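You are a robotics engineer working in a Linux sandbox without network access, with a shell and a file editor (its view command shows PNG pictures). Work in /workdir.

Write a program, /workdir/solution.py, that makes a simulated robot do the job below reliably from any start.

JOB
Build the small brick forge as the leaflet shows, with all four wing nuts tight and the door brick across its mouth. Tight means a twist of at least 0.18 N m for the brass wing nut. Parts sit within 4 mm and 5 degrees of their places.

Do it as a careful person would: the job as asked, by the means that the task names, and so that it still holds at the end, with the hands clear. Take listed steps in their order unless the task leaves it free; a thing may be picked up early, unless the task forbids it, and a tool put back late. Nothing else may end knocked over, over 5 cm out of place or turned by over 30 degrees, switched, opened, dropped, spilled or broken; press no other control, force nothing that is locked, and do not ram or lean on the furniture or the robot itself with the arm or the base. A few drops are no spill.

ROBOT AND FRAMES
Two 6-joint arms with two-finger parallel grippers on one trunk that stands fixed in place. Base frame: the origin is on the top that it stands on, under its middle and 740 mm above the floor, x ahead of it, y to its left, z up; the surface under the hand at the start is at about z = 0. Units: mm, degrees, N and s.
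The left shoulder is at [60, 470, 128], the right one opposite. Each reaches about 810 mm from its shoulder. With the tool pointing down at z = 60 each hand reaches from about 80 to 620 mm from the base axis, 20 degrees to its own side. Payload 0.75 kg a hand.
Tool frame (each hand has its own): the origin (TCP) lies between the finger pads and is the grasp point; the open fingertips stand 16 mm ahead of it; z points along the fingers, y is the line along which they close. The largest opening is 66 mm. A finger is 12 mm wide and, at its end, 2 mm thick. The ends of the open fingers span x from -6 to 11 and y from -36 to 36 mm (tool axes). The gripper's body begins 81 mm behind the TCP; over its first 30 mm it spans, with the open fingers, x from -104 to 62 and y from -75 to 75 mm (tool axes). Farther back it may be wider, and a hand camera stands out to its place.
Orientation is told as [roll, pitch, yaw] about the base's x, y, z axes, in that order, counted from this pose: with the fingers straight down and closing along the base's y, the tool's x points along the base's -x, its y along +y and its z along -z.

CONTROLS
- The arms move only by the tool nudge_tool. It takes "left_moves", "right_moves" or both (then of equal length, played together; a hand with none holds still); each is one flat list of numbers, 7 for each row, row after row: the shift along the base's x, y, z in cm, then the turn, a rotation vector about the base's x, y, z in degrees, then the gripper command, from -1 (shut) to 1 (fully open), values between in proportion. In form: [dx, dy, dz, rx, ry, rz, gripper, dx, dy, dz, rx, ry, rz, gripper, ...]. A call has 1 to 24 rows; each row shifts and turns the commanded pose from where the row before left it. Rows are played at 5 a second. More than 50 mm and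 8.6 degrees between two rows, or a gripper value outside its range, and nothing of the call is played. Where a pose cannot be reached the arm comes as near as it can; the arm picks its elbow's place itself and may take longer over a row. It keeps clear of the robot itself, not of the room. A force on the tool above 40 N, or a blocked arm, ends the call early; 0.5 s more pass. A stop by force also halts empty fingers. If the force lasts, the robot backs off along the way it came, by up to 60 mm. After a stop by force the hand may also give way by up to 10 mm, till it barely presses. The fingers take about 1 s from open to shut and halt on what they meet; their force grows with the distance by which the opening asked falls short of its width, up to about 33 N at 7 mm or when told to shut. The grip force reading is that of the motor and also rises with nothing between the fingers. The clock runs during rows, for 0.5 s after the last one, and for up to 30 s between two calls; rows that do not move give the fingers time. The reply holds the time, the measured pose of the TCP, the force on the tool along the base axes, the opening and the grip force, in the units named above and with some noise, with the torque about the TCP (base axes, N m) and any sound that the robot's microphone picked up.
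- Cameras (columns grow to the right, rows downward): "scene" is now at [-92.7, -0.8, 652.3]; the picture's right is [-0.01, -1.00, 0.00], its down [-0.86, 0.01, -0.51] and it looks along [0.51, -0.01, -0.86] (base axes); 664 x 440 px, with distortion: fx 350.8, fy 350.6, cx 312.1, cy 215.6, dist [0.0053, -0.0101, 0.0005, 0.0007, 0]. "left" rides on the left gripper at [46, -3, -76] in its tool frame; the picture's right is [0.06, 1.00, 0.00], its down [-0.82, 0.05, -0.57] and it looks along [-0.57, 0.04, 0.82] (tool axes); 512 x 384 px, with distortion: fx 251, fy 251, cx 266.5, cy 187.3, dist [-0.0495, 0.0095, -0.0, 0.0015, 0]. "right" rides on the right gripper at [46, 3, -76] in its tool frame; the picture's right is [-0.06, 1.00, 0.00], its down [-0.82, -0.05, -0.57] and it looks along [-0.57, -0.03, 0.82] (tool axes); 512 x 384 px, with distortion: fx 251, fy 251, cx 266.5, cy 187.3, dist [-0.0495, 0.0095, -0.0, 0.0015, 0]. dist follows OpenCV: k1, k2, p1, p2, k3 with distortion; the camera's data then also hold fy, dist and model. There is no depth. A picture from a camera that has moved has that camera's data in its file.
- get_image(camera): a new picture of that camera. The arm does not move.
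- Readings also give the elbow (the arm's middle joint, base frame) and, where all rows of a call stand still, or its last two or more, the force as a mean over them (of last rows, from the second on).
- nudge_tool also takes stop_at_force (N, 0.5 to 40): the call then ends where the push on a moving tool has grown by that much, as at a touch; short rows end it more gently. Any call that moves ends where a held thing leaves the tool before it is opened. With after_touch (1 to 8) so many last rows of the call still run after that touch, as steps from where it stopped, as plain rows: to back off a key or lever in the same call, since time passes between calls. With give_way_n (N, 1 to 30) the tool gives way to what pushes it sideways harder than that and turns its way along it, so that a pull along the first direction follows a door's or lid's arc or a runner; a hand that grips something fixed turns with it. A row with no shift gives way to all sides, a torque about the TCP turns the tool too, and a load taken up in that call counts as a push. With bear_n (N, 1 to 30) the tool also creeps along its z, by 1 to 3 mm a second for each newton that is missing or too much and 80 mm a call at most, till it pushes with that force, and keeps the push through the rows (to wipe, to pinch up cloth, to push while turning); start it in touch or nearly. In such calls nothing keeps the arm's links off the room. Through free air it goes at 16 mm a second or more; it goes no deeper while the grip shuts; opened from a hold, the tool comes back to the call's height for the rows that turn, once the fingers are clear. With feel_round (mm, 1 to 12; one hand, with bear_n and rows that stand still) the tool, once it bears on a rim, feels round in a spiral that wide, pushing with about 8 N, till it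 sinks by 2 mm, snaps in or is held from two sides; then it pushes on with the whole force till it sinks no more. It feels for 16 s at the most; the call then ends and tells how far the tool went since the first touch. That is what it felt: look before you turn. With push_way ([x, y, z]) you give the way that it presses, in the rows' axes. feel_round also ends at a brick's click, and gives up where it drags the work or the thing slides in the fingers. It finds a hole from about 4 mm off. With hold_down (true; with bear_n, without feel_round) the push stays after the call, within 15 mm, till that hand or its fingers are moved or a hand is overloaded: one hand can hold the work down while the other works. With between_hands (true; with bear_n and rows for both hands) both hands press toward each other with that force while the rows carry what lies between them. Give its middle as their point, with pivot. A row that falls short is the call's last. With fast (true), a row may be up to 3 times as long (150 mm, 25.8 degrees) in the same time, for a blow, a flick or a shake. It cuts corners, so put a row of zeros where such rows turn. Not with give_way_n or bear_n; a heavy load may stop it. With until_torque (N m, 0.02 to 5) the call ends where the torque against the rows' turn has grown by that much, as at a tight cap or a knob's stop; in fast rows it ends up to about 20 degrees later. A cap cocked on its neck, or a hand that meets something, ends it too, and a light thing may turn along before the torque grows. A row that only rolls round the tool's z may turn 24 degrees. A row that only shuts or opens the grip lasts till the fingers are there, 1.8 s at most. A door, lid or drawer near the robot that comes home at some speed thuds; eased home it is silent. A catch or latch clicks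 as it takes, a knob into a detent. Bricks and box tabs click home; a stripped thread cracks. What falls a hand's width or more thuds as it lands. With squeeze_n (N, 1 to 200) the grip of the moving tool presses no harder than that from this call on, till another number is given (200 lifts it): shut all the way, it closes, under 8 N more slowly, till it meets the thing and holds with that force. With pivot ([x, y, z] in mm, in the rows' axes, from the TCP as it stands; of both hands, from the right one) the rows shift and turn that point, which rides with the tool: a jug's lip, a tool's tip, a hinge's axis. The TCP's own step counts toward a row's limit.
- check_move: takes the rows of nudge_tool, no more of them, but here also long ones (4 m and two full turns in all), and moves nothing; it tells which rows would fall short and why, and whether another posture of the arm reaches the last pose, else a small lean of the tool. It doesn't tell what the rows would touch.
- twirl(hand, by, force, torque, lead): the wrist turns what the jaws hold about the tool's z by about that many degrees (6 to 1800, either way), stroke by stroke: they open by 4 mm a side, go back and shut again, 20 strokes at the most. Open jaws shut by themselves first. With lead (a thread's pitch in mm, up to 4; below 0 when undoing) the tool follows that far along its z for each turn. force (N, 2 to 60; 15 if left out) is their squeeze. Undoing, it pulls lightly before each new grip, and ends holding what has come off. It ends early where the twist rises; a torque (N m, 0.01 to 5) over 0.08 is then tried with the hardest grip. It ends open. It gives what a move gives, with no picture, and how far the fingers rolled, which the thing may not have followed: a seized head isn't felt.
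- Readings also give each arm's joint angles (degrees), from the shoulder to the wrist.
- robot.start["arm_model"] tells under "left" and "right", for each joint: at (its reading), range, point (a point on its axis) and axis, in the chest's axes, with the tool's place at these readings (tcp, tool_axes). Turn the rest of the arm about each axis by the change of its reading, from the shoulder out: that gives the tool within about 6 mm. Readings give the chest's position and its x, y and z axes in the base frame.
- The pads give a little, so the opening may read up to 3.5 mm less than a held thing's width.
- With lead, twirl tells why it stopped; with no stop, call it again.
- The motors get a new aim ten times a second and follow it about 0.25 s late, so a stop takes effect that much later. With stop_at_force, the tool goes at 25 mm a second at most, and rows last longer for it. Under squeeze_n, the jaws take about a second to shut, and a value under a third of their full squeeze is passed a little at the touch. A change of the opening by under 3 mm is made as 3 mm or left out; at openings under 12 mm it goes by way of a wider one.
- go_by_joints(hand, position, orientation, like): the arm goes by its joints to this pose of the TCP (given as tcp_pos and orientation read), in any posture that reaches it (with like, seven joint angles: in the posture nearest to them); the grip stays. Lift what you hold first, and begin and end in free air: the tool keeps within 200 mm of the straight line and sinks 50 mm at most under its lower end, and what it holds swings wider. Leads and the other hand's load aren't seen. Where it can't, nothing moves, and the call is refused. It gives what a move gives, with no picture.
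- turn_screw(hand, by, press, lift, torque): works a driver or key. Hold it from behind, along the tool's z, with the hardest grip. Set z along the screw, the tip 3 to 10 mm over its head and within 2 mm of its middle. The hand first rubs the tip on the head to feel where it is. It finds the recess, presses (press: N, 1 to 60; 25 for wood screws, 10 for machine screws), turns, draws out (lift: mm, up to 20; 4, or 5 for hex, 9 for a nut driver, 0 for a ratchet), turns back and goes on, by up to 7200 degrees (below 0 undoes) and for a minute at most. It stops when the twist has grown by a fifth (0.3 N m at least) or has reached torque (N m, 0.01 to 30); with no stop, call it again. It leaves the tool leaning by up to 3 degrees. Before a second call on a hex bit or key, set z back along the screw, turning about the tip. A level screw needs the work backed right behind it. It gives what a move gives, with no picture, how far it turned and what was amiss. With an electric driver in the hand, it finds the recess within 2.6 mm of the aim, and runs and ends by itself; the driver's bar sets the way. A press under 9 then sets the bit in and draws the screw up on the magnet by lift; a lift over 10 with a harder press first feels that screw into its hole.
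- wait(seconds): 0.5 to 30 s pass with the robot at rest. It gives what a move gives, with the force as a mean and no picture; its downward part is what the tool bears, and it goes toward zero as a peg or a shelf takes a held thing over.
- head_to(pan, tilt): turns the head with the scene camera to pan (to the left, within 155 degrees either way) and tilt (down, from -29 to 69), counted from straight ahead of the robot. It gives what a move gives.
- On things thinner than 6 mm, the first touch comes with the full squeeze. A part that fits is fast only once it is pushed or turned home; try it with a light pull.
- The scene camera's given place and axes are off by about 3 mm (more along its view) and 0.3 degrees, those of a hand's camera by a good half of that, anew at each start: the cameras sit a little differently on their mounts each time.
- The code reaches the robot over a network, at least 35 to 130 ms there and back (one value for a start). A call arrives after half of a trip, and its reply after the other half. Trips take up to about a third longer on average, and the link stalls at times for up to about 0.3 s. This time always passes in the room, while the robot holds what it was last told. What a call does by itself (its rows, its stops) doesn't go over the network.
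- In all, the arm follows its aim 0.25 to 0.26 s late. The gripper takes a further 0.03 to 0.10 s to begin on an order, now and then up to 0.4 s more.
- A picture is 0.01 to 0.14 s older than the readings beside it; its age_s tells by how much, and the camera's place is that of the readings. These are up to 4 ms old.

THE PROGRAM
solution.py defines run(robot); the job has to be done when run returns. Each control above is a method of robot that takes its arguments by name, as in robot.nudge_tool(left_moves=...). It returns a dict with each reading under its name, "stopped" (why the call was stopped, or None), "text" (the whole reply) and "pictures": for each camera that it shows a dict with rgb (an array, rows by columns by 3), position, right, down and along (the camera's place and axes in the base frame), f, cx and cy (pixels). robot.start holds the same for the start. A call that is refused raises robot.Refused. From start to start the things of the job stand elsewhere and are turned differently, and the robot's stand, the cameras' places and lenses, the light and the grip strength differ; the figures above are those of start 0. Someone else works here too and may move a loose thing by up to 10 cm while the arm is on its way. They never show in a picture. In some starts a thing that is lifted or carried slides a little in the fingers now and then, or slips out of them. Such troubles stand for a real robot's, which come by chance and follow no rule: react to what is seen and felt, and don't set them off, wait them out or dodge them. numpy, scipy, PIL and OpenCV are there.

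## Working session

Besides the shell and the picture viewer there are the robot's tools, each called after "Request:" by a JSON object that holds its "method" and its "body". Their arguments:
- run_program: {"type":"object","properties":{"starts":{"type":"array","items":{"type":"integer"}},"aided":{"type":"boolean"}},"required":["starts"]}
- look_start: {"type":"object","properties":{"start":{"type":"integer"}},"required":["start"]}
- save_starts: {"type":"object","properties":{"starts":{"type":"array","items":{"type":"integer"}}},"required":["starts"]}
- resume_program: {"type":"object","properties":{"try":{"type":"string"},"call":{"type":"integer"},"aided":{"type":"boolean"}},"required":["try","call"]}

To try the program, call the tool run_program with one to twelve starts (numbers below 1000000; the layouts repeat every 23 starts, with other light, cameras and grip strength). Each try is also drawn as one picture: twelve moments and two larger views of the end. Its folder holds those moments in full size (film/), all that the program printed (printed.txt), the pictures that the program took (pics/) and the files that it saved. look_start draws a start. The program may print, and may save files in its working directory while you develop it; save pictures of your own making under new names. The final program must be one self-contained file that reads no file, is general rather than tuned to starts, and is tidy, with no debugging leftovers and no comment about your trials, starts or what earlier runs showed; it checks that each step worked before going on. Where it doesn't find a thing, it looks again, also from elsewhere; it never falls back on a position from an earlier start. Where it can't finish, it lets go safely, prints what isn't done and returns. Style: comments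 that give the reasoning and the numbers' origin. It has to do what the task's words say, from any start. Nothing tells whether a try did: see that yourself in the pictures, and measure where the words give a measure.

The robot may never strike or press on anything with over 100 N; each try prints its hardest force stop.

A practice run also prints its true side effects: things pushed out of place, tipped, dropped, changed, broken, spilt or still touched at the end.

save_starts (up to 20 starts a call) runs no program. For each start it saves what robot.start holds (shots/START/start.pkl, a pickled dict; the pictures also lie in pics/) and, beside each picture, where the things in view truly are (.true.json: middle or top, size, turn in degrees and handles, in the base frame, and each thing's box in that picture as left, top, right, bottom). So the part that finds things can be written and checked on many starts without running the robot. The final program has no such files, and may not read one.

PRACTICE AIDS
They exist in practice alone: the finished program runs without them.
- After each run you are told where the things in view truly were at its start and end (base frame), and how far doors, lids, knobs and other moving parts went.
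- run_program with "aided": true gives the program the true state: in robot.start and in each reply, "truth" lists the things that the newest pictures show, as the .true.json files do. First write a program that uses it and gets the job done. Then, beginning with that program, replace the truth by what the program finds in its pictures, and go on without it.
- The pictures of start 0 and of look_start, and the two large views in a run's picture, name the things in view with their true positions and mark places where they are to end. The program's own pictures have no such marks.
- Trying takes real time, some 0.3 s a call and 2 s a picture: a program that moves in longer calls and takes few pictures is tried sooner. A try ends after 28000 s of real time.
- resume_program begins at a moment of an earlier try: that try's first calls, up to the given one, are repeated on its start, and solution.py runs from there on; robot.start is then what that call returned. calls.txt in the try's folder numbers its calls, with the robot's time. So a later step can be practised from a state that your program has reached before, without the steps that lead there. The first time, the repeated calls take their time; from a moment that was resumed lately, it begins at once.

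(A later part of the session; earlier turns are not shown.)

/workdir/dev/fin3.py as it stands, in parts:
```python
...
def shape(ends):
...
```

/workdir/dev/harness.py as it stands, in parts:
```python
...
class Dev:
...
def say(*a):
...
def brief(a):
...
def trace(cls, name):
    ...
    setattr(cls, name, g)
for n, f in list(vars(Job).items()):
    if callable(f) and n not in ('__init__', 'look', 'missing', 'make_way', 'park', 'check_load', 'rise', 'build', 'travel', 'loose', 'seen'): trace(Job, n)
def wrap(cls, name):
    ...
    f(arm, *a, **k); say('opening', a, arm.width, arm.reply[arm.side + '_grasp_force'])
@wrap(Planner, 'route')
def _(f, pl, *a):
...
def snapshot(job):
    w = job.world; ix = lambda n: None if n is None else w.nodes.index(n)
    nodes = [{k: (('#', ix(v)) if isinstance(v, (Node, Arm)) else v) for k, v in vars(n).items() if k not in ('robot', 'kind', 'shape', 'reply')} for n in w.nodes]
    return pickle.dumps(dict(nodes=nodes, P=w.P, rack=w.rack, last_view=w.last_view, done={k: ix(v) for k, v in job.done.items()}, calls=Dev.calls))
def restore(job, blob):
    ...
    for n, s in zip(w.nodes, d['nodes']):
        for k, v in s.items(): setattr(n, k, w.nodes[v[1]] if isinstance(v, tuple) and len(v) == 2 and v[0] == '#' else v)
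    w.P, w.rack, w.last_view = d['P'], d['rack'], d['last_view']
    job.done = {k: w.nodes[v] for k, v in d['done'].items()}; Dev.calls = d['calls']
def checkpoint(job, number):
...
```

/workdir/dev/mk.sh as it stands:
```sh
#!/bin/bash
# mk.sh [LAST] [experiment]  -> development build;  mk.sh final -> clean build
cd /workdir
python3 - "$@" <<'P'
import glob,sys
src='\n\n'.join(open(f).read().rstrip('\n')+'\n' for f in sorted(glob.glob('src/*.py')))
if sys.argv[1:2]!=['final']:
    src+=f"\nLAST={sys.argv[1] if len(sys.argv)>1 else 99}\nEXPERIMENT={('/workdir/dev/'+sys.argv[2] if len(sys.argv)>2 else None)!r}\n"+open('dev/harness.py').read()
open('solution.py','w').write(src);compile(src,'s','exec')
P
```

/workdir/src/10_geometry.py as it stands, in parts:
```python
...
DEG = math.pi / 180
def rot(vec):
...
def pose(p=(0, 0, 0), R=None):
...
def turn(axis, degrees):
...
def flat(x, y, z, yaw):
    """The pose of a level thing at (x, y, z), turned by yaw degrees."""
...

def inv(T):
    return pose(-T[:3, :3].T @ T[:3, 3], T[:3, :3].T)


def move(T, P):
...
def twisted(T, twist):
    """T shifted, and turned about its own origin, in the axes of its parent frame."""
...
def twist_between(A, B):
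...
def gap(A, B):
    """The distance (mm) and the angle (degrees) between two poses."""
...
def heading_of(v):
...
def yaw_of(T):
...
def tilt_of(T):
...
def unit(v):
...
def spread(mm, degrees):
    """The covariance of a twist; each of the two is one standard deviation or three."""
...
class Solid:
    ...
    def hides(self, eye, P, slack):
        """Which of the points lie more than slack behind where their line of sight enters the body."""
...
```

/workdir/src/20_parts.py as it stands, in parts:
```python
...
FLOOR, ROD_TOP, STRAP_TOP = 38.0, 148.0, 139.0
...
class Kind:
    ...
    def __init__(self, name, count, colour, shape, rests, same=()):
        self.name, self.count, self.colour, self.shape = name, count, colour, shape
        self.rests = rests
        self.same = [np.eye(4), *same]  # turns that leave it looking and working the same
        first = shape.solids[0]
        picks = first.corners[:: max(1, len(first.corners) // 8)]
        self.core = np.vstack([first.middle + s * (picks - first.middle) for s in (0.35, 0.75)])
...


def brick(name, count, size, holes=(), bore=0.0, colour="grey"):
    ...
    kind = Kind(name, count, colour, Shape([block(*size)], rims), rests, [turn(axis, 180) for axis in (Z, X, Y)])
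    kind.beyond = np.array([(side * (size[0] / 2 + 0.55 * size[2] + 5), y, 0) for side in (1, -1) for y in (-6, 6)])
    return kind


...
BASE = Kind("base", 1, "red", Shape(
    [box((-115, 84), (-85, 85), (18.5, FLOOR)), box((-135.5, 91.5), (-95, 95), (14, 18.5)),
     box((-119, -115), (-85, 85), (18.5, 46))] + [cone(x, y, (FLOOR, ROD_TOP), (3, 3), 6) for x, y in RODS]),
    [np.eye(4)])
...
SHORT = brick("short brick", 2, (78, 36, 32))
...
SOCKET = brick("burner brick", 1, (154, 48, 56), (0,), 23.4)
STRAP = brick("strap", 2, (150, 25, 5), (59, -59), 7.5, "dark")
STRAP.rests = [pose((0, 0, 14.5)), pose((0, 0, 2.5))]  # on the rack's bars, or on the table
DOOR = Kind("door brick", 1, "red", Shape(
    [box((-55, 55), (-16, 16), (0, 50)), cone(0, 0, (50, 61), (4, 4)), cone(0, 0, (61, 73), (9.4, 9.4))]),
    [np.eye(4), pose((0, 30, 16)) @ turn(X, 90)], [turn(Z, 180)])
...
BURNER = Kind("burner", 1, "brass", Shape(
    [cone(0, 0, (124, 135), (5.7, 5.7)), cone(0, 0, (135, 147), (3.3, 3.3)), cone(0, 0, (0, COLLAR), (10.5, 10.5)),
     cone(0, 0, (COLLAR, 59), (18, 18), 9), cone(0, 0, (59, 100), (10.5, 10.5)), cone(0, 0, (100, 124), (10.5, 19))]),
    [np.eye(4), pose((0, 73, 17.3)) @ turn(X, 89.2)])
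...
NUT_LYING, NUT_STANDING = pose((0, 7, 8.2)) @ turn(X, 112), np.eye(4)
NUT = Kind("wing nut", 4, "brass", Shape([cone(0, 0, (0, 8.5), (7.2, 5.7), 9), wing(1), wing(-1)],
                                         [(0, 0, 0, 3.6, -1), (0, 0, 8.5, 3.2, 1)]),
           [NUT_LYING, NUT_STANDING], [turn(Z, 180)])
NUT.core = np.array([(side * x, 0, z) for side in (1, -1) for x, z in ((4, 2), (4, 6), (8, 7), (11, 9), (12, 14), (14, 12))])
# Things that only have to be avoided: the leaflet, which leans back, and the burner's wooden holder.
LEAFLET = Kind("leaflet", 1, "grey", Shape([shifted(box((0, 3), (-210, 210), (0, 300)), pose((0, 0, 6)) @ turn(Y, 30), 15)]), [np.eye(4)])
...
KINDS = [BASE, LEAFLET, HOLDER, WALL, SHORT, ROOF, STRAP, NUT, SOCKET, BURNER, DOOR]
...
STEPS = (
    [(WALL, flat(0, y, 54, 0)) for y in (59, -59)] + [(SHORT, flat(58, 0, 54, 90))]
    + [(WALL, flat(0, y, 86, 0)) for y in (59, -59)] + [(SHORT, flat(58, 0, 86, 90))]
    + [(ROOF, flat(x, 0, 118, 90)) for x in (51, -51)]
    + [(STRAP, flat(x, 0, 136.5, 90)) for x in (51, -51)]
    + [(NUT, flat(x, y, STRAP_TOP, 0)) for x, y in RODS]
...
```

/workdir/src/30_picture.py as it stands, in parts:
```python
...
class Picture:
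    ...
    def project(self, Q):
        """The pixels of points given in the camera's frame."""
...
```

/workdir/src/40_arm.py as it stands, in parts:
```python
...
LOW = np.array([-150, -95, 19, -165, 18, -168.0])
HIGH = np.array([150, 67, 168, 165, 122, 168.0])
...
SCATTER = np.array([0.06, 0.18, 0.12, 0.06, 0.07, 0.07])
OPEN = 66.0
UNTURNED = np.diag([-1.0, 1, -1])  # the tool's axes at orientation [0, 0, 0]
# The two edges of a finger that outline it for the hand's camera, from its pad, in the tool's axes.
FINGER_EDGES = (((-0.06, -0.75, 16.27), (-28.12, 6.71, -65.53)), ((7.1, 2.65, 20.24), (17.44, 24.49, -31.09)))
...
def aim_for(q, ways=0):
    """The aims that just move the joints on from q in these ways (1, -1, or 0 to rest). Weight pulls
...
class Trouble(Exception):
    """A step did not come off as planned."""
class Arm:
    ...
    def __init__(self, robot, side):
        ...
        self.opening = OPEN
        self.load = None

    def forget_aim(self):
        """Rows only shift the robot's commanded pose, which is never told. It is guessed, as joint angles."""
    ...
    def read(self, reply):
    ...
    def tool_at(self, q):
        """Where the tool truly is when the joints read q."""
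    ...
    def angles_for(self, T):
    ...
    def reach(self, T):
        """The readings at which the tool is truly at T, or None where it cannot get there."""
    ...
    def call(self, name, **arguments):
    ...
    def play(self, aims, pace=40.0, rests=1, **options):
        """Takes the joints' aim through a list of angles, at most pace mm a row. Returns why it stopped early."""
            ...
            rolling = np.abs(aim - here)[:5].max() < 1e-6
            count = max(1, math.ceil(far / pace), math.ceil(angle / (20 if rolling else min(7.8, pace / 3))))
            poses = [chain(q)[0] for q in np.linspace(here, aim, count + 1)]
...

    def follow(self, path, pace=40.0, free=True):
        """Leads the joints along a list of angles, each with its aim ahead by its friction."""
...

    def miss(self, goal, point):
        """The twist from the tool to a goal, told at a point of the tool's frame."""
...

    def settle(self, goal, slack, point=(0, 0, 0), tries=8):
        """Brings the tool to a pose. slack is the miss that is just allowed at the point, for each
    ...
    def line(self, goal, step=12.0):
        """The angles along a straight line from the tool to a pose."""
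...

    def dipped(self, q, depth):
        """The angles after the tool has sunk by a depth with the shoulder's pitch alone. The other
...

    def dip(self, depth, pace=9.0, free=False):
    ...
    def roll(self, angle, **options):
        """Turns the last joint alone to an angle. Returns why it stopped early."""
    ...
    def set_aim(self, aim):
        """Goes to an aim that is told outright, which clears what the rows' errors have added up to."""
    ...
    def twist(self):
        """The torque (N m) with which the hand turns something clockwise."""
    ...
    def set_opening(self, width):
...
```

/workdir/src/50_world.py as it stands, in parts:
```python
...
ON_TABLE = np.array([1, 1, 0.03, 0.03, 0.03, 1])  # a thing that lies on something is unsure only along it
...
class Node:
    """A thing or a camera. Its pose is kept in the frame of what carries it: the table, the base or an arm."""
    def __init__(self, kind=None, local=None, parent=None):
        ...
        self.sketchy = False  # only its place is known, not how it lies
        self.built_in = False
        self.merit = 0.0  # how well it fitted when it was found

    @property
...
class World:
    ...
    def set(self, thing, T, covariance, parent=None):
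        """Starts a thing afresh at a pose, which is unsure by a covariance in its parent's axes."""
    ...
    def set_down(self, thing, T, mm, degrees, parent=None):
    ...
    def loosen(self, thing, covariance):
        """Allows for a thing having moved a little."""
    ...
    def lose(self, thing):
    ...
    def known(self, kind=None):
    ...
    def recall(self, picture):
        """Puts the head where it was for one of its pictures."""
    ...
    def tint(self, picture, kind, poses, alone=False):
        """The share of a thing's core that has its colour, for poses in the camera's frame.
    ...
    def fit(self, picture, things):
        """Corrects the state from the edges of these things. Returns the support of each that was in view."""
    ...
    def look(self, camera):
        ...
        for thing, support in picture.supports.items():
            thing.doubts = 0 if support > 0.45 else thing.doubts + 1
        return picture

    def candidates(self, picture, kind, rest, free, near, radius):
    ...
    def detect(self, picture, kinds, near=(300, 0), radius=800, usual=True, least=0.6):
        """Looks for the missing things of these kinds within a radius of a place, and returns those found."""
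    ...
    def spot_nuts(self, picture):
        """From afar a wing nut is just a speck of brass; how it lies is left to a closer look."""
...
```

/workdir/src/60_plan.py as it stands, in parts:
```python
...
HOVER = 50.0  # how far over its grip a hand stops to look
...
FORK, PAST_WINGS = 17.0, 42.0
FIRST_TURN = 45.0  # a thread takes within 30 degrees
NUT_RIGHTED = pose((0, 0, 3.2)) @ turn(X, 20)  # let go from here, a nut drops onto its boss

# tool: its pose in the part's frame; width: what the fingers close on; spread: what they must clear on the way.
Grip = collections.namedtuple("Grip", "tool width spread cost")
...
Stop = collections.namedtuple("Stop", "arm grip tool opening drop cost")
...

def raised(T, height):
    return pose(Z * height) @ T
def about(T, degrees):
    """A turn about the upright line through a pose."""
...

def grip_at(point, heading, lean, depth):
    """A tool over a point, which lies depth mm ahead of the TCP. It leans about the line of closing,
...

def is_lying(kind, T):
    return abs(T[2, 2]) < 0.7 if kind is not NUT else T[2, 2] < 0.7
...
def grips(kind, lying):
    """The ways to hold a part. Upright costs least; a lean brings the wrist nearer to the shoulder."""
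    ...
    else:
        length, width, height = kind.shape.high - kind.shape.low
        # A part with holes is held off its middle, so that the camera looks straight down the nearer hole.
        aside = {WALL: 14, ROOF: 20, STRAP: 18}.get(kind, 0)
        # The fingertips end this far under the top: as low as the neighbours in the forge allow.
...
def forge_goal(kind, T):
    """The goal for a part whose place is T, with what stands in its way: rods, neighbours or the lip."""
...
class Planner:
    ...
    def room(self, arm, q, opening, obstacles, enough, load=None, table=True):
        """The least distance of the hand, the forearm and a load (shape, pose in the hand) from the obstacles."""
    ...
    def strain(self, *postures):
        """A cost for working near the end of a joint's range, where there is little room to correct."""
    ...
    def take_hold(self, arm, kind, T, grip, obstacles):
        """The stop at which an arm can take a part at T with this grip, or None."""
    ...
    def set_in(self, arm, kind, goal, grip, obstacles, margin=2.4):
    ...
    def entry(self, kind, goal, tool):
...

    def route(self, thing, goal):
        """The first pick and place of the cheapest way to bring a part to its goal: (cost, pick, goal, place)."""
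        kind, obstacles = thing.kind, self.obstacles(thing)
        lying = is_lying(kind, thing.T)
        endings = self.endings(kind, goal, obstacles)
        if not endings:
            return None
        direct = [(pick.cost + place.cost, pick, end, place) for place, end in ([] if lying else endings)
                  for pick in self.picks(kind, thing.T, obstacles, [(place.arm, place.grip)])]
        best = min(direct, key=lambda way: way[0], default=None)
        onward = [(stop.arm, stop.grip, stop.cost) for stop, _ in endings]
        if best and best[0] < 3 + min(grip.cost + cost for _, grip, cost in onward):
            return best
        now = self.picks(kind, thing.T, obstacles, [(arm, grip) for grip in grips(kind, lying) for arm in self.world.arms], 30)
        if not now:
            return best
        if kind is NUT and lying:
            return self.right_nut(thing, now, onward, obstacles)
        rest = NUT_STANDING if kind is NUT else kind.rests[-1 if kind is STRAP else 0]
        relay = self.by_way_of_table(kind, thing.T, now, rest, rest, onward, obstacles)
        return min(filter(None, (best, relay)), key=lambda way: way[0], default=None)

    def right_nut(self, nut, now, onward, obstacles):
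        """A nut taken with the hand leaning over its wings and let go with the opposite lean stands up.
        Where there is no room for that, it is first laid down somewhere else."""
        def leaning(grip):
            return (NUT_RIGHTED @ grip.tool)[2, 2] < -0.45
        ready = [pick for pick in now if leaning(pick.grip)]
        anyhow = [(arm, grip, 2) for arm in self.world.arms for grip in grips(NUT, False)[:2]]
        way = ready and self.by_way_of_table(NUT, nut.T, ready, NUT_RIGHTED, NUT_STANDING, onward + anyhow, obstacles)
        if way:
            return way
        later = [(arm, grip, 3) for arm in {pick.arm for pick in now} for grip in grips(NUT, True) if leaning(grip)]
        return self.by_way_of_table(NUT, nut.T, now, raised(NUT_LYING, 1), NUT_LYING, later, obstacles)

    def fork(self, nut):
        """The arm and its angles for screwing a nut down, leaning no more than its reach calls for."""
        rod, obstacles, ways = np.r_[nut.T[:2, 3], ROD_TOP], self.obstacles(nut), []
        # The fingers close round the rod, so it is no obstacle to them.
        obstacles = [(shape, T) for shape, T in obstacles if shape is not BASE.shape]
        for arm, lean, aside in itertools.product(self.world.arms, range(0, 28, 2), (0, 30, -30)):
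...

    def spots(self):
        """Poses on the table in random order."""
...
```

```bash
cd /workdir; cat dev/e1.py; cut -c1-200 runs/018_start1/notes.txt | head -70; tail -5 runs/025_start1/printed.txt; ls runs/025_start1/film | head -20
```

```text
def experiment(job):
    w=job.world;arm=w.arms[1];nut=arm.load
    foot=nut.local[:3,3].copy()
    def st(tag): 
        r=arm.reply;say(tag,'foot',move(inv(w.base.T),move(arm.T,foot)).round(2),'q6',round(arm.q[5],1),'e6',round(arm.aim[5]-arm.q[5],2),'F',r['right_contact_force'],'M',r['right_wrist_torque'],'w',arm.width)
    st('start')
    rod=move(w.base.T,(51,59,0))
    def about(T,a): return pose(rod)@turn(Z,-a)@pose(-rod)@T
    T0=arm.T
    for a in (0,15,30,45,60,90):
        arm.follow(arm.line(about(T0,a)),10,free=False);st(f'turned {a}')
        arm.follow([arm.dipped(arm.q,-5)],6,free=False);st('  pull')
        up=arm.T[2,3]-T0[2,3]
        arm.follow([arm.dipped(arm.q,up+4)],6,free=False);st('  press')
        if up<1.5: break
    N=arm.T@nut.local;arm.set_opening(45);arm.load=None
    w.set(nut,flat(*rod[:2],147,yaw_of(N)),spread((.3,.3,1),(1,1,5)));job.look(arm);say('nut',brief(nut))
    checkpoint(job,10)
    # fork
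    axis=arm.T[:3,2];turned=0
    def fork(z):
        y=np.cross(axis,nut.T[:3,0]);y=unit(y);R=np.c_[np.cross(y,axis),y,axis]
        T=pose(np.r_[rod[:2],z+7]-16*axis,R)
        return T
    T=fork(147);q=arm.angles_for(T);q[5]=(q[5]+120)%180-120
    foot[:]=(0,0,16)
    arm.follow([np.r_[arm.q[:5],q[5]]],40);arm.settle(arm.tool_at(q),(1,1,1,1,1,2),foot);st('fork')
    T=arm.tool_at(q)
    for k in range(22):
        arm.set_opening(17);st('shut')
        if k==0: job.look(arm)
        start=arm.aim.copy()
        if k<15:
            s=arm.play([start+[0,0,0,0,0,220]],until_torque=0.15);st(f'stroke {k} {s}')
        else: s=True
        if s:
            for j in range(40):
                arm.play([arm.aim+[0,0,0,0,0,5]],rests=2);st(f'  tight {j}')
                if arm.q[5]>q[5]+214: break
        arm.set_opening(44)
        turned+=180
        qq=arm.angles_for(raised(T,-turned/360))
        qq[5]=q[5]
        arm.follow([qq],40);arm.settle(arm.tool_at(qq),(1.2,1.2,1.2,2,2,3),foot,tries=3)
        if k%5==4: job.look(arm)
        if s and k>18: break
[388 0s] resumed 0.0999999999999659 /workdir/tmp/ck/017_start1_388.pkl
[388 0s] start foot [ 50.69  58.25 147.31] q6 -5.9 e6 -0.01 F [5.0, 6.0, 9.3] M [-0.17, 0.25, 0.02] w 31.8
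[389 602s] follow 1 10 contact lag [-0.  -0.2  0.1] at [388.3 -32.  164.5] q3 46 F [3.3, 4.4, -2.4] w 31.8
[389 602s] turned 0 foot [ 50.67  58.46 147.22] q6 -5.9 e6 0.02 F [3.3, 4.4, -2.4] M [-0.04, -0.04, -0.07] w 31.8
[390 604s] follow 1 6 contact lag [ 0.3  0.7 -2.7] at [387.8 -33.  172.2] q3 46 F [7.0, 10.7, 0.3] w 31.8
[390 604s]   pull foot [ 50.31  57.65 154.95] q6 -6.0 e6 0.1 F [7.0, 10.7, 0.3] M [0.09, 0.02, 0.0] w 31.8
[391 606s] follow 1 6 contact lag [ 0.4  0.9 -5.5] at [387.8 -33.3 166.1] q3 46 F [-2.4, -3.1, 4.8] w 31.8
[391 606s]   press foot [ 50.19  57.24 148.8 ] q6 -5.9 e6 -0.1 F [-2.4, -3.1, 4.8] M [-0.21, 0.15, -0.01] w 31.8
[392 608s] follow 5 10 contact lag [ 0.4  0.5 -1.6] at [387.7 -32.6 166.2] q3 45 F [-9.8, -13.1, -3.8] w 31.8
[392 608s] turned 15 foot [ 50.12  57.8  148.94] q6 9.8 e6 0.18 F [-9.8, -13.1, -3.8] M [0.25, -0.13, 0.01] w 31.8
[393 610s] follow 1 6 contact lag [ 0.4  0.8 -1.4] at [387.1 -33.7 172.6] q3 45 F [6.2, 6.4, -1.1] w 31.8
[393 610s]   pull foot [ 49.64  56.85 155.33] q6 9.8 e6 -0.0 F [6.2, 6.4, -1.1] M [-0.01, 0.08, -0.02] w 31.8
[394 611s] follow 1 6 contact lag [-0.1 -0.3 -4.3] at [387.6 -32.7 164.8] q3 45 F [-7.8, -9.7, -0.2] w 31.8
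[394 611s]   press foot [ 50.02  57.61 147.57] q6 9.8 e6 0.02 F [-7.8, -9.7, -0.2] M [0.22, -0.06, 0.02] w 31.8
[395 613s] follow 5 10 contact lag [ 0.7  0.4 -0.2] at [387.4 -32.3 164.8] q3 44 F [-7.9, -12.4, -5.0] w 31.8
[395 613s] turned 30 foot [ 49.78  58.1  147.51] q6 25.5 e6 0.03 F [-7.9, -12.4, -5.0] M [0.25, -0.09, 0.09] w 31.8
[396 615s] follow 1 6 contact lag [-0.1 -0.2  5.4] at [387.3 -32.4 164.4] q3 44 F [13.7, 20.0, 0.5] w 31.8
[396 615s]   pull foot [ 49.7   58.03 147.12] q6 25.5 e6 -0.04 F [13.7, 20.0, 0.5] M [-0.24, 0.21, -0.04] w 31.8
[397 617s] follow 1 6 contact lag [ 0.1  0.3 -4.1] at [387.3 -32.5 164.7] q3 44 F [3.1, 5.6, 8.9] w 31.8
[397 617s]   press foot [ 49.71  57.9  147.4 ] q6 25.5 e6 -0.01 F [3.1, 5.6, 8.9] M [-0.09, 0.26, 0.02] w 31.8
[398 618s] opening (45,) 44.8 0.1
[399 618s] look right corr [-0.1  0.1  0.1] 0.1 door b:0.90 strap:0.94 roof b:1.00 wall b:0.73 wing n:0.82(0.3,0.8) cpu 0.2
[399 618s] nut wing nut@[388.7 -31.7 146.7]/121
[400 619s] CHECKPOINT step 10 call 400
[404 625s] settle [ 0.7  0.3 10.3  0.2 -0.5  0. ] -> [-0.35 -0.05 -0.6  -0.77  0.41 -0.41] 3 calls
[404 625s] fork foot [ 51.19  58.92 154.63] q6 -65.1 e6 -0.16 F [10.4, 14.5, 4.7] M [-0.22, 0.12, -0.03] w 44.8
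[405 627s] opening (17,) 16.6 0.1
[405 627s] shut foot [ 50.22  59.49 154.27] q6 -65.1 e6 -0.22 F [6.2, 8.1, 0.5] M [-0.12, -0.05, -0.03] w 16.6
[406 627s] look right corr [ 0.2  0.  -0.5] 0.1 wing n:0.72 roof b:0.96 strap:1.00 roof b:0.33 wall b:0.72 base:1.00 wall b:1.00 cpu 0.2
[407 630s] stroke 0 None foot [ 53.01  55.98 164.7 ] q6 154.5 e6 0.2 F [-3.4, -3.5, -0.5] M [-0.06, 0.0, 0.02] w 16.6
[408 632s] opening (44,) 43.7 0.0
[412 641s] settle [ 1.6  0.6  1.7  0.3 -0.2 -0.2] -> [ 1.01  0.94 -0.79 -0.02 -0.18 -0.08] 2 calls
[413 642s] opening (17,) 31.8 32.6
[413 642s] shut foot [ 51.98  58.55 154.65] q6 -64.7 e6 -0.35 F [14.1, 18.3, 0.0] M [-0.25, 0.12, -0.02] w 31.8
[414 645s] stroke 1 None foot [ 51.27  59.73 158.68] q6 154.6 e6 0.38 F [6.2, 7.4, -5.6] M [-0.07, 0.03, 0.08] w 31.4
[415 646s] opening (44,) 43.7 0.1
[419 656s] settle [ 1.  -1.  -3.8 -0.5  0.6 -0. ] -> [ 0.45 -0.24 -0.9  -0.23  0.59  0.01] 2 calls
[420 657s] opening (17,) 16.6 1.0
[420 657s] shut foot [ 51.63  58.29 154.22] q6 -64.9 e6 0.25 F [-0.2, 1.6, -1.9] M [0.04, -0.06, 0.01] w 16.6
[421 660s] stroke 2 None foot [ 50.64  57.66 153.87] q6 155.1 e6 0.35 F [4.6, 6.6, 4.6] M [-0.31, 0.14, 0.04] w 16.6
[422 661s] opening (44,) 43.7 0.0
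[425 670s] settle [-2.4  0.4 -2.2 -0.2  0.1  0.4] -> [-0.25  0.4   0.49 -0.1  -0.42 -0.45] 1 calls
[426 671s] opening (17,) 16.6 0.0
[426 671s] shut foot [ 50.71  58.34 152.  ] q6 -65.5 e6 -0.03 F [0.0, 1.1, -1.0] M [0.18, -0.23, -0.03] w 16.6
[427 674s] stroke 3 None foot [ 48.71  59.43 149.53] q6 154.2 e6 0.32 F [5.5, 6.6, 0.8] M [-0.25, 0.05, 0.02] w 17.0
[428 676s] opening (44,) 44.0 0.0
[431 684s] settle [ 0.9 -0.6 -1.3  0.2  0.2  0. ] -> [ 0.34 -0.49  0.16  0.32  0.21  0.03] 1 calls
[432 685s] opening (17,) 17.0 0.0
[432 685s] shut foot [ 51.04  58.68 147.44] q6 -64.4 e6 -0.04 F [7.2, 10.8, 3.5] M [-0.2, 0.11, -0.03] w 17.0
[433 688s] stroke 4 None foot [ 49.7   57.63 151.24] q6 155.3 e6 0.23 F [-0.5, -1.1, 0.6] M [-0.2, 0.05, 0.02] w 18.1
[434 690s] opening (44,) 44.0 0.1
[438 699s] settle [ 0.4  0.7  2.3  0.  -0.3 -0. ] -> [-0.67 -0.72 -0.94 -0.53  0.11 -0.05] 2 calls
[439 699s] look right corr [ 0. -0.  0.] 0.1 wing n:0.30 strap:0.85 roof b:0.90 wall b:0.11 roof b:0.28 base:1.00 cpu 0.1
[440 701s] opening (17,) 17.0 0.1
[440 701s] shut foot [ 51.87  59.84 154.01] q6 -64.8 e6 -0.02 F [-4.1, -6.8, -4.2] M [0.17, -0.18, 0.02] w 17.0
[441 704s] stroke 5 None foot [ 54.92  58.72 158.87] q6 154.8 e6 0.43 F [-3.5, -6.4, -2.5] M [-0.04, -0.06, -0.02] w 16.6
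[442 705s] opening (44,) 43.3 0.0
[444 712s] settle [ 0.7 -0.6  0.8  0.8 -0.2 -0. ] -> [ 0.66 -0.65  0.84  0.76 -0.25 -0.03] 0 calls
[445 714s] opening (17,) 17.0 0.2
[445 714s] shut foot [ 50.44  60.18 148.53] q6 -65.1 e6 0.14 F [2.5, 3.6, 2.7] M [-0.15, 0.01, 0.0] w 17.0
[446 717s] stroke 6 None foot [ 51.15  57.11 146.48] q6 154.8 e6 0.27 F [-8.8, -14.2, -6.1] M [0.17, -0.16, 0.05] w 17.0
[447 718s] opening (44,) 44.0 0.1
[451 728s] settle [ 2.4 -0.3  2.8 -0.1 -0.3  0.1] -> [ 0.3   0.4   0.13 -0.03  0.34  0.09] 2 calls
[452 729s] opening (17,) 17.0 0.0
[452 729s] shut foot [ 51.13  58.35 150.5 ] q6 -64.6 e6 0.2 F [-0.8, -0.9, -0.8] M [0.1, -0.01, 0.03] w 17.0
[453 732s] stroke 7 None foot [ 49.8   57.19 150.81] q6 155.0 e6 0.6 F [-1.3, -2.6, -0.5] M [-0.26, 0.12, -0.01] w 17.4
[454 733s] opening (44,) 44.4 0.0
[459 743s] settle [-0.  -1.3  2.7 -0.   0.1  0.3] -> [ 1.57  0.7   3.68  0.53 -0.23 -0.37] 3 calls
[460 745s] opening (17,) 17.4 0.5
[460 745s] shut foot [ 49.29  57.06 146.85] q6 -65.1 e6 -0.04 F [0.0, 0.9, -3.5] M [0.1, -0.11, -0.02] w 17.4
calls 627 time 924.3 cpu 2 done 10 troubles 0
00_618s.png
01_651s.png
02_651s.png
03_686s.png
04_723s.png
05_761s.png
06_761s.png
07_801s.png
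08_843s.png
09_890s.png
10_890s.png
11_924s.png
```

```bash
cd /workdir; cp -r src tmp/src_v1; python3 - <<'P'
import re
def sub(f,a,b,n=1):
    s=open(f).read(); assert s.count(a)>=1,(f,a); open(f,'w').write(s.replace(a,b) if n==0 else s.replace(a,b,n))
# ---- parts
f='src/20_parts.py'
sub(f,"""        self.rests = rests
""","""        self.rests = rests
        self.upright = rests[0]  # how it is put down for another grip
        self.righted = None  # let go from here, it drops from its side onto its foot
""")
sub(f,"""    kind.beyond = np.array([(side""","""    tilt = math.atan2(size[1], size[2]) - 12 * DEG  # 12 degrees past its balance
    kind.righted = pose(Z * (1 + (size[1] * math.sin(tilt) + size[2] * math.cos(tilt)) / 2), rot(X * tilt))
    kind.beyond = np.array([(side""")
sub(f,"""# on the rack's bars, or on the table
""","""# on the rack's bars, or on the table
STRAP.upright, STRAP.righted = STRAP.rests[1], None
""")
sub(f,"""NUT.core = np""","""NUT.upright, NUT.righted = NUT_STANDING, pose((0, 0, 3.2)) @ turn(X, 20)
NUT.core = np""")
# ---- arm
f='src/40_arm.py'
sub(f,"(20 if rolling else min(7.8, pace / 3))","(min(20, pace / 2) if rolling else min(7.8, pace / 3))")
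sub(f,"""        self.load = None

""","""        self.load, self.grip = None, None

""")
sub(f,"OPEN = 66.0\n","OPEN = 66.0\nTIPS = 16 * Z  # the point between the fingertips, in the tool's frame\n")
# ---- world
f='src/50_world.py'
sub(f,"""        self.built_in = False
        self.merit""","""        self.built_in = False
        self.failures = 0  # tries to put it in its place that came to nothing
        self.merit""")
sub(f,"""            thing.doubts = 0 if support > 0.45 else thing.doubts + 1
        return picture
""","""            if support > 0.45:
                thing.doubts = 0
            elif support < 0.3 and self.in_view(picture, thing) > 0.5:
                thing.doubts += 1
        return picture

    def in_view(self, picture, thing):
        \"\"\"The share of a thing that is neither hidden nor outside the picture.\"\"\"
        camera, points = picture.eye.T, move(thing.T, thing.kind.core)
        seen = picture.clear(picture.project(move(inv(camera), points)))
        for other in self.known():
            for solid in other.shape.solids if other is not thing else ():
                seen &= ~solid.hides(move(inv(other.T), camera[:3, 3]), move(inv(other.T), points), 1)
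        return seen.mean()

    def forge(self):
        \"\"\"The base and all that has been built onto it.\"\"\"
        return [thing for thing in self.known() if thing is self.base or thing.built_in]
""")
# ---- plan
f='src/60_plan.py'
sub(f,"NUT_RIGHTED = pose((0, 0, 3.2)) @ turn(X, 20)  # let go from here, a nut drops onto its boss\n","")
sub(f,"""    else:
        length, width, height = kind.shape.high - kind.shape.low
""","""    elif lying:  # a brick on its side is taken near its upper edge, so that it can be tipped
        _, width, height = kind.shape.high - kind.shape.low
        found = [Grip(inv(kind.rests[1]) @ grip_at((0, 0, width - 8), heading, lean, 8), height, height, abs(lean) / 20)
                 for heading in (0, 180) for lean in (0, -15, 15, -30, 30)]
    else:
        _, width, height = kind.shape.high - kind.shape.low
""")
s=open(f).read()
a=s.index('    def route(self');b=s.index('    def spots(self')
s=s[:a]+'''    def route(self, thing, goal):
        """The first pick and place of the cheapest way to bring a part to its goal: (cost, pick, goal, place)."""
        kind, obstacles = thing.kind, self.obstacles(thing)
        endings = self.endings(kind, goal, obstacles)
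        onward = [(stop.arm, stop.grip, stop.cost) for stop, _ in endings]
        if thing.parent in self.world.arms:
            pick = self.as_held(thing.parent)
            direct = [(place.cost, pick, end, place) for end in self.turned(kind, goal)
                      for place in [self.set_in(pick.arm, kind, end, pick.grip, obstacles, 1.5)] if place]
            if direct and thing.failures % 3 != 2:  # a grip that has failed twice is changed
                return min(direct, key=lambda way: way[0])
            return self.relay(thing, [pick], onward, obstacles)
        if not endings:
            return None
        lying = is_lying(kind, thing.T)
        direct = [(pick.cost + place.cost, pick, end, place) for place, end in ([] if lying and kind.righted is not None else endings)
                  for pick in self.picks(kind, thing.T, obstacles, [(place.arm, place.grip)])]
        best = min(direct, key=lambda way: way[0], default=None)
        if best and best[0] < 3 + min(grip.cost + cost for _, grip, cost in onward):
            return best
        now = self.picks(kind, thing.T, obstacles, [(arm, grip) for grip in grips(kind, lying) for arm in self.world.arms], 30)
        return min(filter(None, (best, self.relay(thing, now, onward, obstacles))), key=lambda way: way[0], default=None)

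    def as_held(self, arm):
        return Stop(arm, arm.grip._replace(tool=inv(arm.load.local)), arm.T, 0, 0, 0)

    def relay(self, thing, picks, onward, obstacles):
        """A way to stand a part on the table for another grip. One that lies is taken with the hand leaning
        one way and let go with the opposite lean; where there is no room for that, it is first laid down elsewhere."""
        def from_above(T, grip):
            return T is not None and (T @ grip.tool)[2, 2] < -0.4
        kind, arms = thing.kind, self.world.arms
        if not onward or thing.parent in arms or is_lying(kind, thing.T):
            onward = onward + [(arm, grip, 2) for arm in arms for grip in grips(kind, False)[:2]]
        ways = [(kind.upright, kind.upright, onward), (kind.righted, kind.upright, onward)]
        if kind.righted is not None:
            lying = kind.rests[kind is not NUT]
            ways.append((raised(lying, 1), lying, [(arm, grip, 3) for arm in arms for grip in grips(kind, True)
                                                   if from_above(kind.righted, grip) and any(arm is pick.arm for pick in picks)]))
        for let_go, rest, later in ways:
            ready = [pick for pick in picks if from_above(let_go, pick.grip)]
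            way = ready and self.by_way_of_table(kind, thing.T, ready, let_go, rest, later, obstacles)
            if way:
                return way
        return None

    def fork(self, nut):
        """The arm and the tool's axes for screwing a nut down, leaning no more than the reach calls for."""
        rod, ways = np.r_[nut.T[:2, 3], ROD_TOP], []
        obstacles = self.obstacles(nut, *(thing for thing in self.world.forge() if thing.kind is not NUT))
        for arm, lean, aside in itertools.product(self.world.arms, range(0, 28, 2), (0, 30, -30)):
            T = grip_at(rod, heading_of(rod - arm.shoulder) + aside, -lean, 16)
            q = np.r_[arm.angles_for(T)[:5], 0]
            if (q > LOW).all() and (q < HIGH).all():
                ways.append((lean / 10 + abs(aside) / 60 + self.strain(q) + np.clip((48 - q[2]) / 12, 0, 3), arm, q))
        for _, arm, q in sorted(ways, key=lambda way: way[0]):
            if all(self.room(arm, np.r_[q[:5], roll], PAST_WINGS, obstacles, 12) > 10 for roll in range(-160, 121, 20)):
                return arm, arm.tool_at(q)[:3, :3]
        raise Trouble("no hand has room to turn the wing nut")

'''+s[b:]
s=s.replace('''def is_lying(kind, T):''','''def astride(foot, R):
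    """A tool with the axes R whose fingers stand round the nut with this foot. Its axis goes through the
    top of the boss; the fingertips reach as low as they can and stay just clear of the strap as they turn."""
    axis = R[:, 2]
    tips = max(foot[2] + 3, STRAP_TOP + 3.5 + 12.5 * norm(axis[:2]))
    return pose(foot + 8 * Z + axis * (tips - foot[2] - 8) / axis[2], R) @ pose(-TIPS)


def is_lying(kind, T):''')
open(f,'w').write(s)
P
cat > src/70_job.py <<'E'
# ---------------------------------------------------------------------------
# Moving the hands through free air, and keeping track of where things are.
# ---------------------------------------------------------------------------

# How a part may sit in the fingers, in the tool's axes: the pads fix it across, but not along them.
IN_HAND = spread((1.5, 0.7, 1.5), (1.0, 2.5, 1.0))
CARRIED = spread((1.0, 0.1, 1.0), (0.3, 1.5, 0.3))
SLID = spread((7, 1.5, 6), (3, 14, 3))


class Scout:
    def __init__(self, robot):
        self.robot = robot
        self.world = World(robot)
        self.plan = Planner(self.world)
        self.vanished = False  # whether a thing has gone from its place since the last survey

    def travel(self, arm, T, opening=None):
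        """Takes a hand through free air to a pose."""
        goal = arm.reach(T)
        if goal is None:
            raise Trouble(f"the {arm.side} arm does not reach that far")
        if opening is not None:
            arm.opening = opening
        arm.follow(self.plan.path(arm, goal, arm.width if arm.load else max(arm.width, arm.opening)), 30 if arm.load else 42)

    def park(self, arm):
        side = np.sign(arm.shoulder[1])
        T = grip_at((230, 540 * side, 270), 180 + 25 * side, 0, 0)
        if gap(arm.T, T)[0] > 40 and not arm.load:
            self.travel(arm, T)

    def make_way(self, arm):
        for other in self.world.arms:
            if other is not arm:
                self.park(other)

    def rise(self, arm, height):
        """Straight up by a height, or as much of it as the arm can."""
        heights = [h for h in np.linspace(height, 0, 9) if arm.reach(raised(arm.T, h)) is not None]
        if heights and heights[0] > 0:
            arm.follow(arm.line(raised(arm.T, heights[0])), 14)

    def lift_clear(self, arm, least):
        """Straight up till the hand and its load are free of rods, holder and neighbours."""
        obstacles, load = self.plan.obstacles(), arm.load and (arm.load.shape, arm.load.local)
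        free = (h for h in range(least, 160, 8)
                if self.plan.room(arm, arm.angles_for(raised(arm.T, h)), arm.width, obstacles, 8, load) > 7)
        self.rise(arm, next(free, least))

    def missing(self):
        return [kind for kind in KINDS if len(self.world.known(kind)) < kind.count]

    def look(self, arm):
        """A picture from a hand. What it holds may have slid, and is then sought more widely."""
        world, load = self.world, arm.load
        if load:
            world.loosen(load, CARRIED)
        picture = world.look(arm.side)
        if load and picture.supports.get(load, 0) < 0.55:
            world.loosen(load, SLID)
            picture.supports.update(world.fit(picture, [load]))
        self.review(picture)
        return picture

    def review(self, picture):
        for thing in self.world.known():
            if thing.doubts and thing in picture.supports and thing.parent is None and thing is not self.world.base:
                self.refind(picture, thing)
        if NUT in self.missing():
            self.world.spot_nuts(picture)

    def refind(self, picture, thing):
        """Looks for a thing near where it was: someone may have moved it by 10 cm. If it is not
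        found but its colour is still there, it stays in the map as something to keep clear of."""
        world, kind, was = self.world, thing.kind, thing.T
        world.lose(thing)
        if world.detect(picture, [kind], was[:3, 3], 120 + kind.shape.radius, usual=False):
            return
        if world.tint(picture, kind, inv(picture.eye.T) @ was) > 0.5:
            world.set_down(thing, was, 3, 4)
        else:
            self.vanished = True

    def glance(self):
        """A picture from the head, to notice what has been moved."""
        self.review(self.world.look("scene"))
        if self.vanished or self.world.base.doubts:
            self.survey()

    def survey(self):
        """Three pictures from the head, with the arms out of the way. Clear finds go first, so that
        they can account for their pixels before the doubtful ones are weighed."""
        world, pictures = self.world, []
        for arm in world.arms:
            self.park(arm)
        for pan in (28, -28, 0):
            self.robot.head_to(pan=pan, tilt=55)
            pictures.insert(0, world.look("scene"))
            if world.base.doubts:
                self.refind_forge(pictures[0])
            for thing in world.known():
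                if thing.doubts and thing.parent is None and thing is not world.base:
                    world.lose(thing)
        for kinds, least, usual in (([BASE, LEAFLET], 0.5, True), (KINDS, 0.75, True), (KINDS, 0.75, True), (KINDS, 0.62, False)):
            for picture in pictures:
                world.recall(picture)
                world.detect(picture, [kind for kind in kinds if kind is not NUT], usual=usual, least=least)
        for picture in pictures:
            world.recall(picture)
            world.spot_nuts(picture)
        self.vanished = False

    def refind_forge(self, picture):
        """The forge is sought as a whole, in widening circles."""
        world, base = self.world, self.world.base
        was = base.T
        for mm, degrees in ((8, 3), (25, 8), (50, 15), (70, 25)):
            world.set_down(base, was, mm, degrees)
            if world.fit(picture, [thing for thing in world.forge() if thing.kind is not NUT]).get(base, 0) > 0.5:
                return
        world.set_down(base, was, 5, 3)

    def view(self, arm, point, height):
        """Shows a hand's camera a point from about a height over it."""
        for rise, lean, aside in itertools.product((0, 50), (0, -15, 15, -30, 30), (150, -150, 90, -90, 30, -30)):
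            T = grip_at(point, heading_of(point - arm.shoulder) + aside, lean, 0)
            camera = T @ self.world.eyes[arm.side].local
            # The fingers hide the lower half of the picture, so the point is put above its middle.
            sight = unit(camera[:3, 2] - 0.3 * camera[:3, 1])
            T = pose(point + sight * (height + rise + 76) / sight[2] - camera[:3, 3]) @ T
            q = arm.reach(T)
            if q is not None and self.plan.strain(q) < 1 and self.plan.room(arm, q, OPEN, self.plan.obstacles(), 35) >= 35:
                self.make_way(arm)
                self.travel(arm, T, OPEN)
                return self.look(arm)
        return None

    def view_by_either(self, point, *heights):
        """Like view, by the nearer hand that can."""
        arms = sorted(self.world.arms, key=lambda arm: norm(arm.shoulder - point))
        return next(filter(None, (self.view(arm, point, height) for height in heights for arm in arms)), None)

    def calibrate(self):
        """Each hand looks at its side of the table, which tells its errors before it comes near anything."""
        for arm in self.world.arms:
            side = np.sign(arm.shoulder[1])
            for x, y in ((280, 330), (420, 200), (260, 110)):
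                picture = self.view(arm, np.array([x, side * y, 0.0]), 215)
                if picture:
                    self.world.detect(picture, [kind for kind in self.missing() if kind is not NUT], least=0.7)

    def loose(self, kind):
        return [thing for thing in self.world.known(kind) if not thing.built_in]

    def seek(self, kind):
        """Looks for a missing part: from the head, then with the hands over the whole table."""
        self.survey()
        places = [np.array([x, y, 0.0]) for x in (120, 330, 540) for y in range(-600, 601, 200)]
        # What the head cannot see lies behind other things, most of all behind the forge.
        places.sort(key=lambda p: norm(p - self.world.base.T[:3, 3] - 170 * X) if self.world.known(BASE) else 0)
        for point in places:
            if self.loose(kind):
                return
            picture = self.view_by_either(point, 170)
            if picture and kind is not NUT:
                self.world.detect(picture, [kind], usual=False)
        if not self.loose(kind):
            raise Trouble(f"no loose {kind.name} is to be seen")

    def inspect(self, thing):
        """Has a hand look closely at a part of which only the place is known."""
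        kind, spot = thing.kind, thing.T[:3, 3] * [1, 1, 0]
        picture = self.view_by_either(spot, *((60, 140) if kind is NUT else (150,)))
        self.world.lose(thing)
        if picture is None:
            raise Trouble(f"no hand gets to see the {kind.name}")
        if not self.world.detect(picture, [kind], spot, 20 + 1.2 * kind.shape.radius, usual=False):
            self.world.spot_nuts(picture)
            raise Trouble(f"the {kind.name} is not where it was seen")
E
cat > src/75_hands.py <<'E'
# ---------------------------------------------------------------------------
# Taking parts, putting them in place, and screwing the wing nuts on.
# ---------------------------------------------------------------------------

PITCH = 1.25  # of the rods' thread, in mm a turn
# N m at the wrist. The job asks for 0.18 at the nut, and the wrist's own friction takes up to 0.1.
TIGHT = 0.42
# The last joint's angle at the end of a stroke; the fork then stands this far ahead of the wings' line.
STROKE_END, FORK_LEAD = 90.0, 39.0


class Hands(Scout):
    def verify(self, arm, thing, planned):
        """Looks at a part that is about to be taken, which has to be near where the plan had it."""
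        self.world.loosen(thing, spread(1, 1) * ON_TABLE ** 2)
        picture = self.look(arm)
        if thing.local is not None and picture.supports.get(thing, 0) < 0.5:
            self.world.lose(thing)
            if not self.world.detect(picture, [thing.kind], planned[:3, 3], 120 + thing.shape.radius, usual=False):
                self.vanished = True
        if thing.local is None or min(max(gap(planned, thing.T @ same)) for same in thing.kind.same) > 14:
            raise Trouble(f"the {thing.kind.name} is not where it was")
        thing.local = min((thing.local @ same for same in thing.kind.same), key=lambda T: gap(inv(thing.local) @ T, inv(thing.T) @ planned)[1])

    def pick(self, thing, stop):
        arm, grip, world = stop.arm, stop.grip, self.world
        self.make_way(arm)
        planned = thing.T
        hover = next(T for h in (HOVER, HOVER - 15, 20) for T in [raised(stop.tool, h)] if arm.reach(T) is not None or h == 20)
        self.travel(arm, hover, stop.opening)
        self.verify(arm, thing, planned)
        if thing.kind in (NUT, STRAP, DOOR):  # small or thin: worth a closer look
            arm.follow(arm.line(raised(thing.T @ grip.tool, 22)), 14)
            self.verify(arm, thing, planned)
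        if not self.plan.take_hold(arm, thing.kind, thing.T, grip, self.plan.obstacles(thing)):
            raise Trouble(f"no room for this grip on the {thing.kind.name}")
        tool = thing.T @ grip.tool
        fine = thing.kind in (NUT, STRAP)
        clear = 10 if fine else 30
        arm.follow(arm.line(raised(tool, clear)), 14)
        arm.settle(raised(tool, clear), (1.5, 1.5, 4, 1.5, 1.5, 1.5), tries=3)
        arm.follow(arm.line(raised(tool, 2)), 10, free=False)
        if arm.miss(tool)[2] < -10:
            raise Trouble(f"the fingers met something over the {thing.kind.name}")
        if arm.settle(tool, (0.9, 0.9, 0.8, 1, 1, 1) if fine else (1.5, 1.5, 1.5, 1, 1, 1), 12 * Z, tries=5) > 3:
            raise Trouble(f"the fingers do not get down round the {thing.kind.name}")
        held = inv(arm.T) @ thing.T
        arm.set_opening(0)
        if not -4.5 < arm.width - grip.width < 2.5:
            width = arm.width
            world.loosen(thing, spread(8, 10) * ON_TABLE ** 2)
            arm.set_opening(stop.opening)
            raise Trouble(f"the fingers closed to {width:.1f} mm on the {thing.kind.name}")
        # The pads centre the part and square it up; along them it stays where it was.
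        shift = twist_between(inv(grip.tool), held) * [1, 0, 1, 0, 1, 0]
        world.set(thing, arm.T @ twisted(inv(grip.tool), shift), IN_HAND, arm)
        arm.load, arm.grip = thing, grip
        self.lift_clear(arm, 30)
        self.check_load(arm)

    def check_load(self, arm):
        """Looks at what a hand holds, and returns the picture."""
        if arm.width < 4:
            raise Trouble(f"the {arm.load.kind.name} has left the fingers")
        picture = self.look(arm)
        if picture.supports.get(arm.load, 0) < 0.4:
            raise Trouble(f"the {arm.load.kind.name} does not show in the fingers")
        return picture

    def check_forge(self, picture):
        """The forge has to show where it is thought to be."""
        supports = [picture.supports[thing] for thing in self.world.forge() if thing in picture.supports]
        if supports and max(supports) < 0.5:
            self.world.base.doubts += 1
            raise Trouble("the forge is not where it was")

    def place(self, goal, stop):
        """Brings the part in a hand to a goal and lets go."""
        arm, world, plan = stop.arm, self.world, self.plan
        thing, kind = arm.load, arm.load.kind
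        frame = Node(local=np.eye(4)) if not goal.final else world.known(SOCKET)[0] if kind is BURNER else world.base
        local = inv(frame.T) @ goal.T

        def tool(height):
            return raised(frame.T @ local, height) @ inv(thing.local)

        self.make_way(arm)
        self.travel(arm, plan.entry(kind, goal, tool(0)))
        if goal.final:
            self.check_forge(self.check_load(arm))
            stop = plan.set_in(arm, kind, goal._replace(T=frame.T @ local), plan.as_held(arm).grip, plan.obstacles(thing), 1.0)
            if stop is None:
                raise Trouble(f"the {kind.name} sits badly in the fingers")
            if kind is NUT:
                self.start_thread(arm, tool, goal.gate)
                return
            self.thread_in(arm, tool, goal.gate)
        arm.follow(arm.line(tool(stop.drop + 2)), 9, free=not goal.final)
        if kind in (SHORT, SOCKET, DOOR) and goal.final:  # no rod guides these
            self.look(arm)
            arm.settle(tool(stop.drop + 2), (0.9, 0.9, 2, 1.5, 1.5, 1), tries=3)
        arm.dip(-arm.miss(tool(stop.drop - 1))[2])
        if arm.miss(tool(stop.drop))[2] < -6:
            raise Trouble(f"the {kind.name} does not go down")
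        arm.set_opening(stop.opening)
        arm.load = None
        world.set_down(thing, frame.T @ local, 2, 2)
        if tilt_of(goal.T) > 10:  # it has dropped onto its foot, or lies on its side; a finger may be under it
            if kind is not NUT:
                arm.follow(arm.line(arm.T @ pose(-30 * Z)), 10)
            thing.sketchy = True
        self.rise(arm, 45)

    def thread_in(self, arm, tool, gate):
        """Lines a part up just over its rods or its gap, and lowers it the first few mm."""
        def ready():
            return arm.tool_at(arm.dipped(arm.angles_for(tool(gate)), -4))
        thing = arm.load
        snug = {SHORT: 0.8, SOCKET: 0.6, DOOR: 1.0}.get(thing.kind, 0.45)
        slack = (snug, snug, 1.5, 0.7, 0.7, snug * (8 if thing.kind is BURNER else 0.8))
        for _ in range(8):
            arm.follow(arm.line(ready()), 10)
            self.check_load(arm)
            foot = move(thing.local, Z * thing.shape.low[2])
            arm.settle(ready(), slack, foot)
            arm.dip(11 - arm.miss(ready(), foot)[2], 6)
            if arm.miss(tool(gate), foot)[2] > 2.5:
                return
            self.check_load(arm)
            arm.dip(-5, 6)
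        raise Trouble(f"the {thing.kind.name} does not go in")

    def start_thread(self, arm, tool, gate):
        """Sets a nut on its rod and turns it, lightly pressed, till it holds against a pull. Then lets go."""
        def turned(angle, height):
            return about(tool(0) @ nut.local, -angle) @ tool(height)

        def reached(angle):
            return arm.reach(turned(angle, gate + 4)) is not None
        nut = arm.load
        ahead, back = (list(itertools.takewhile(reached, way * np.arange(15, 181, 15))) for way in (1, -1))
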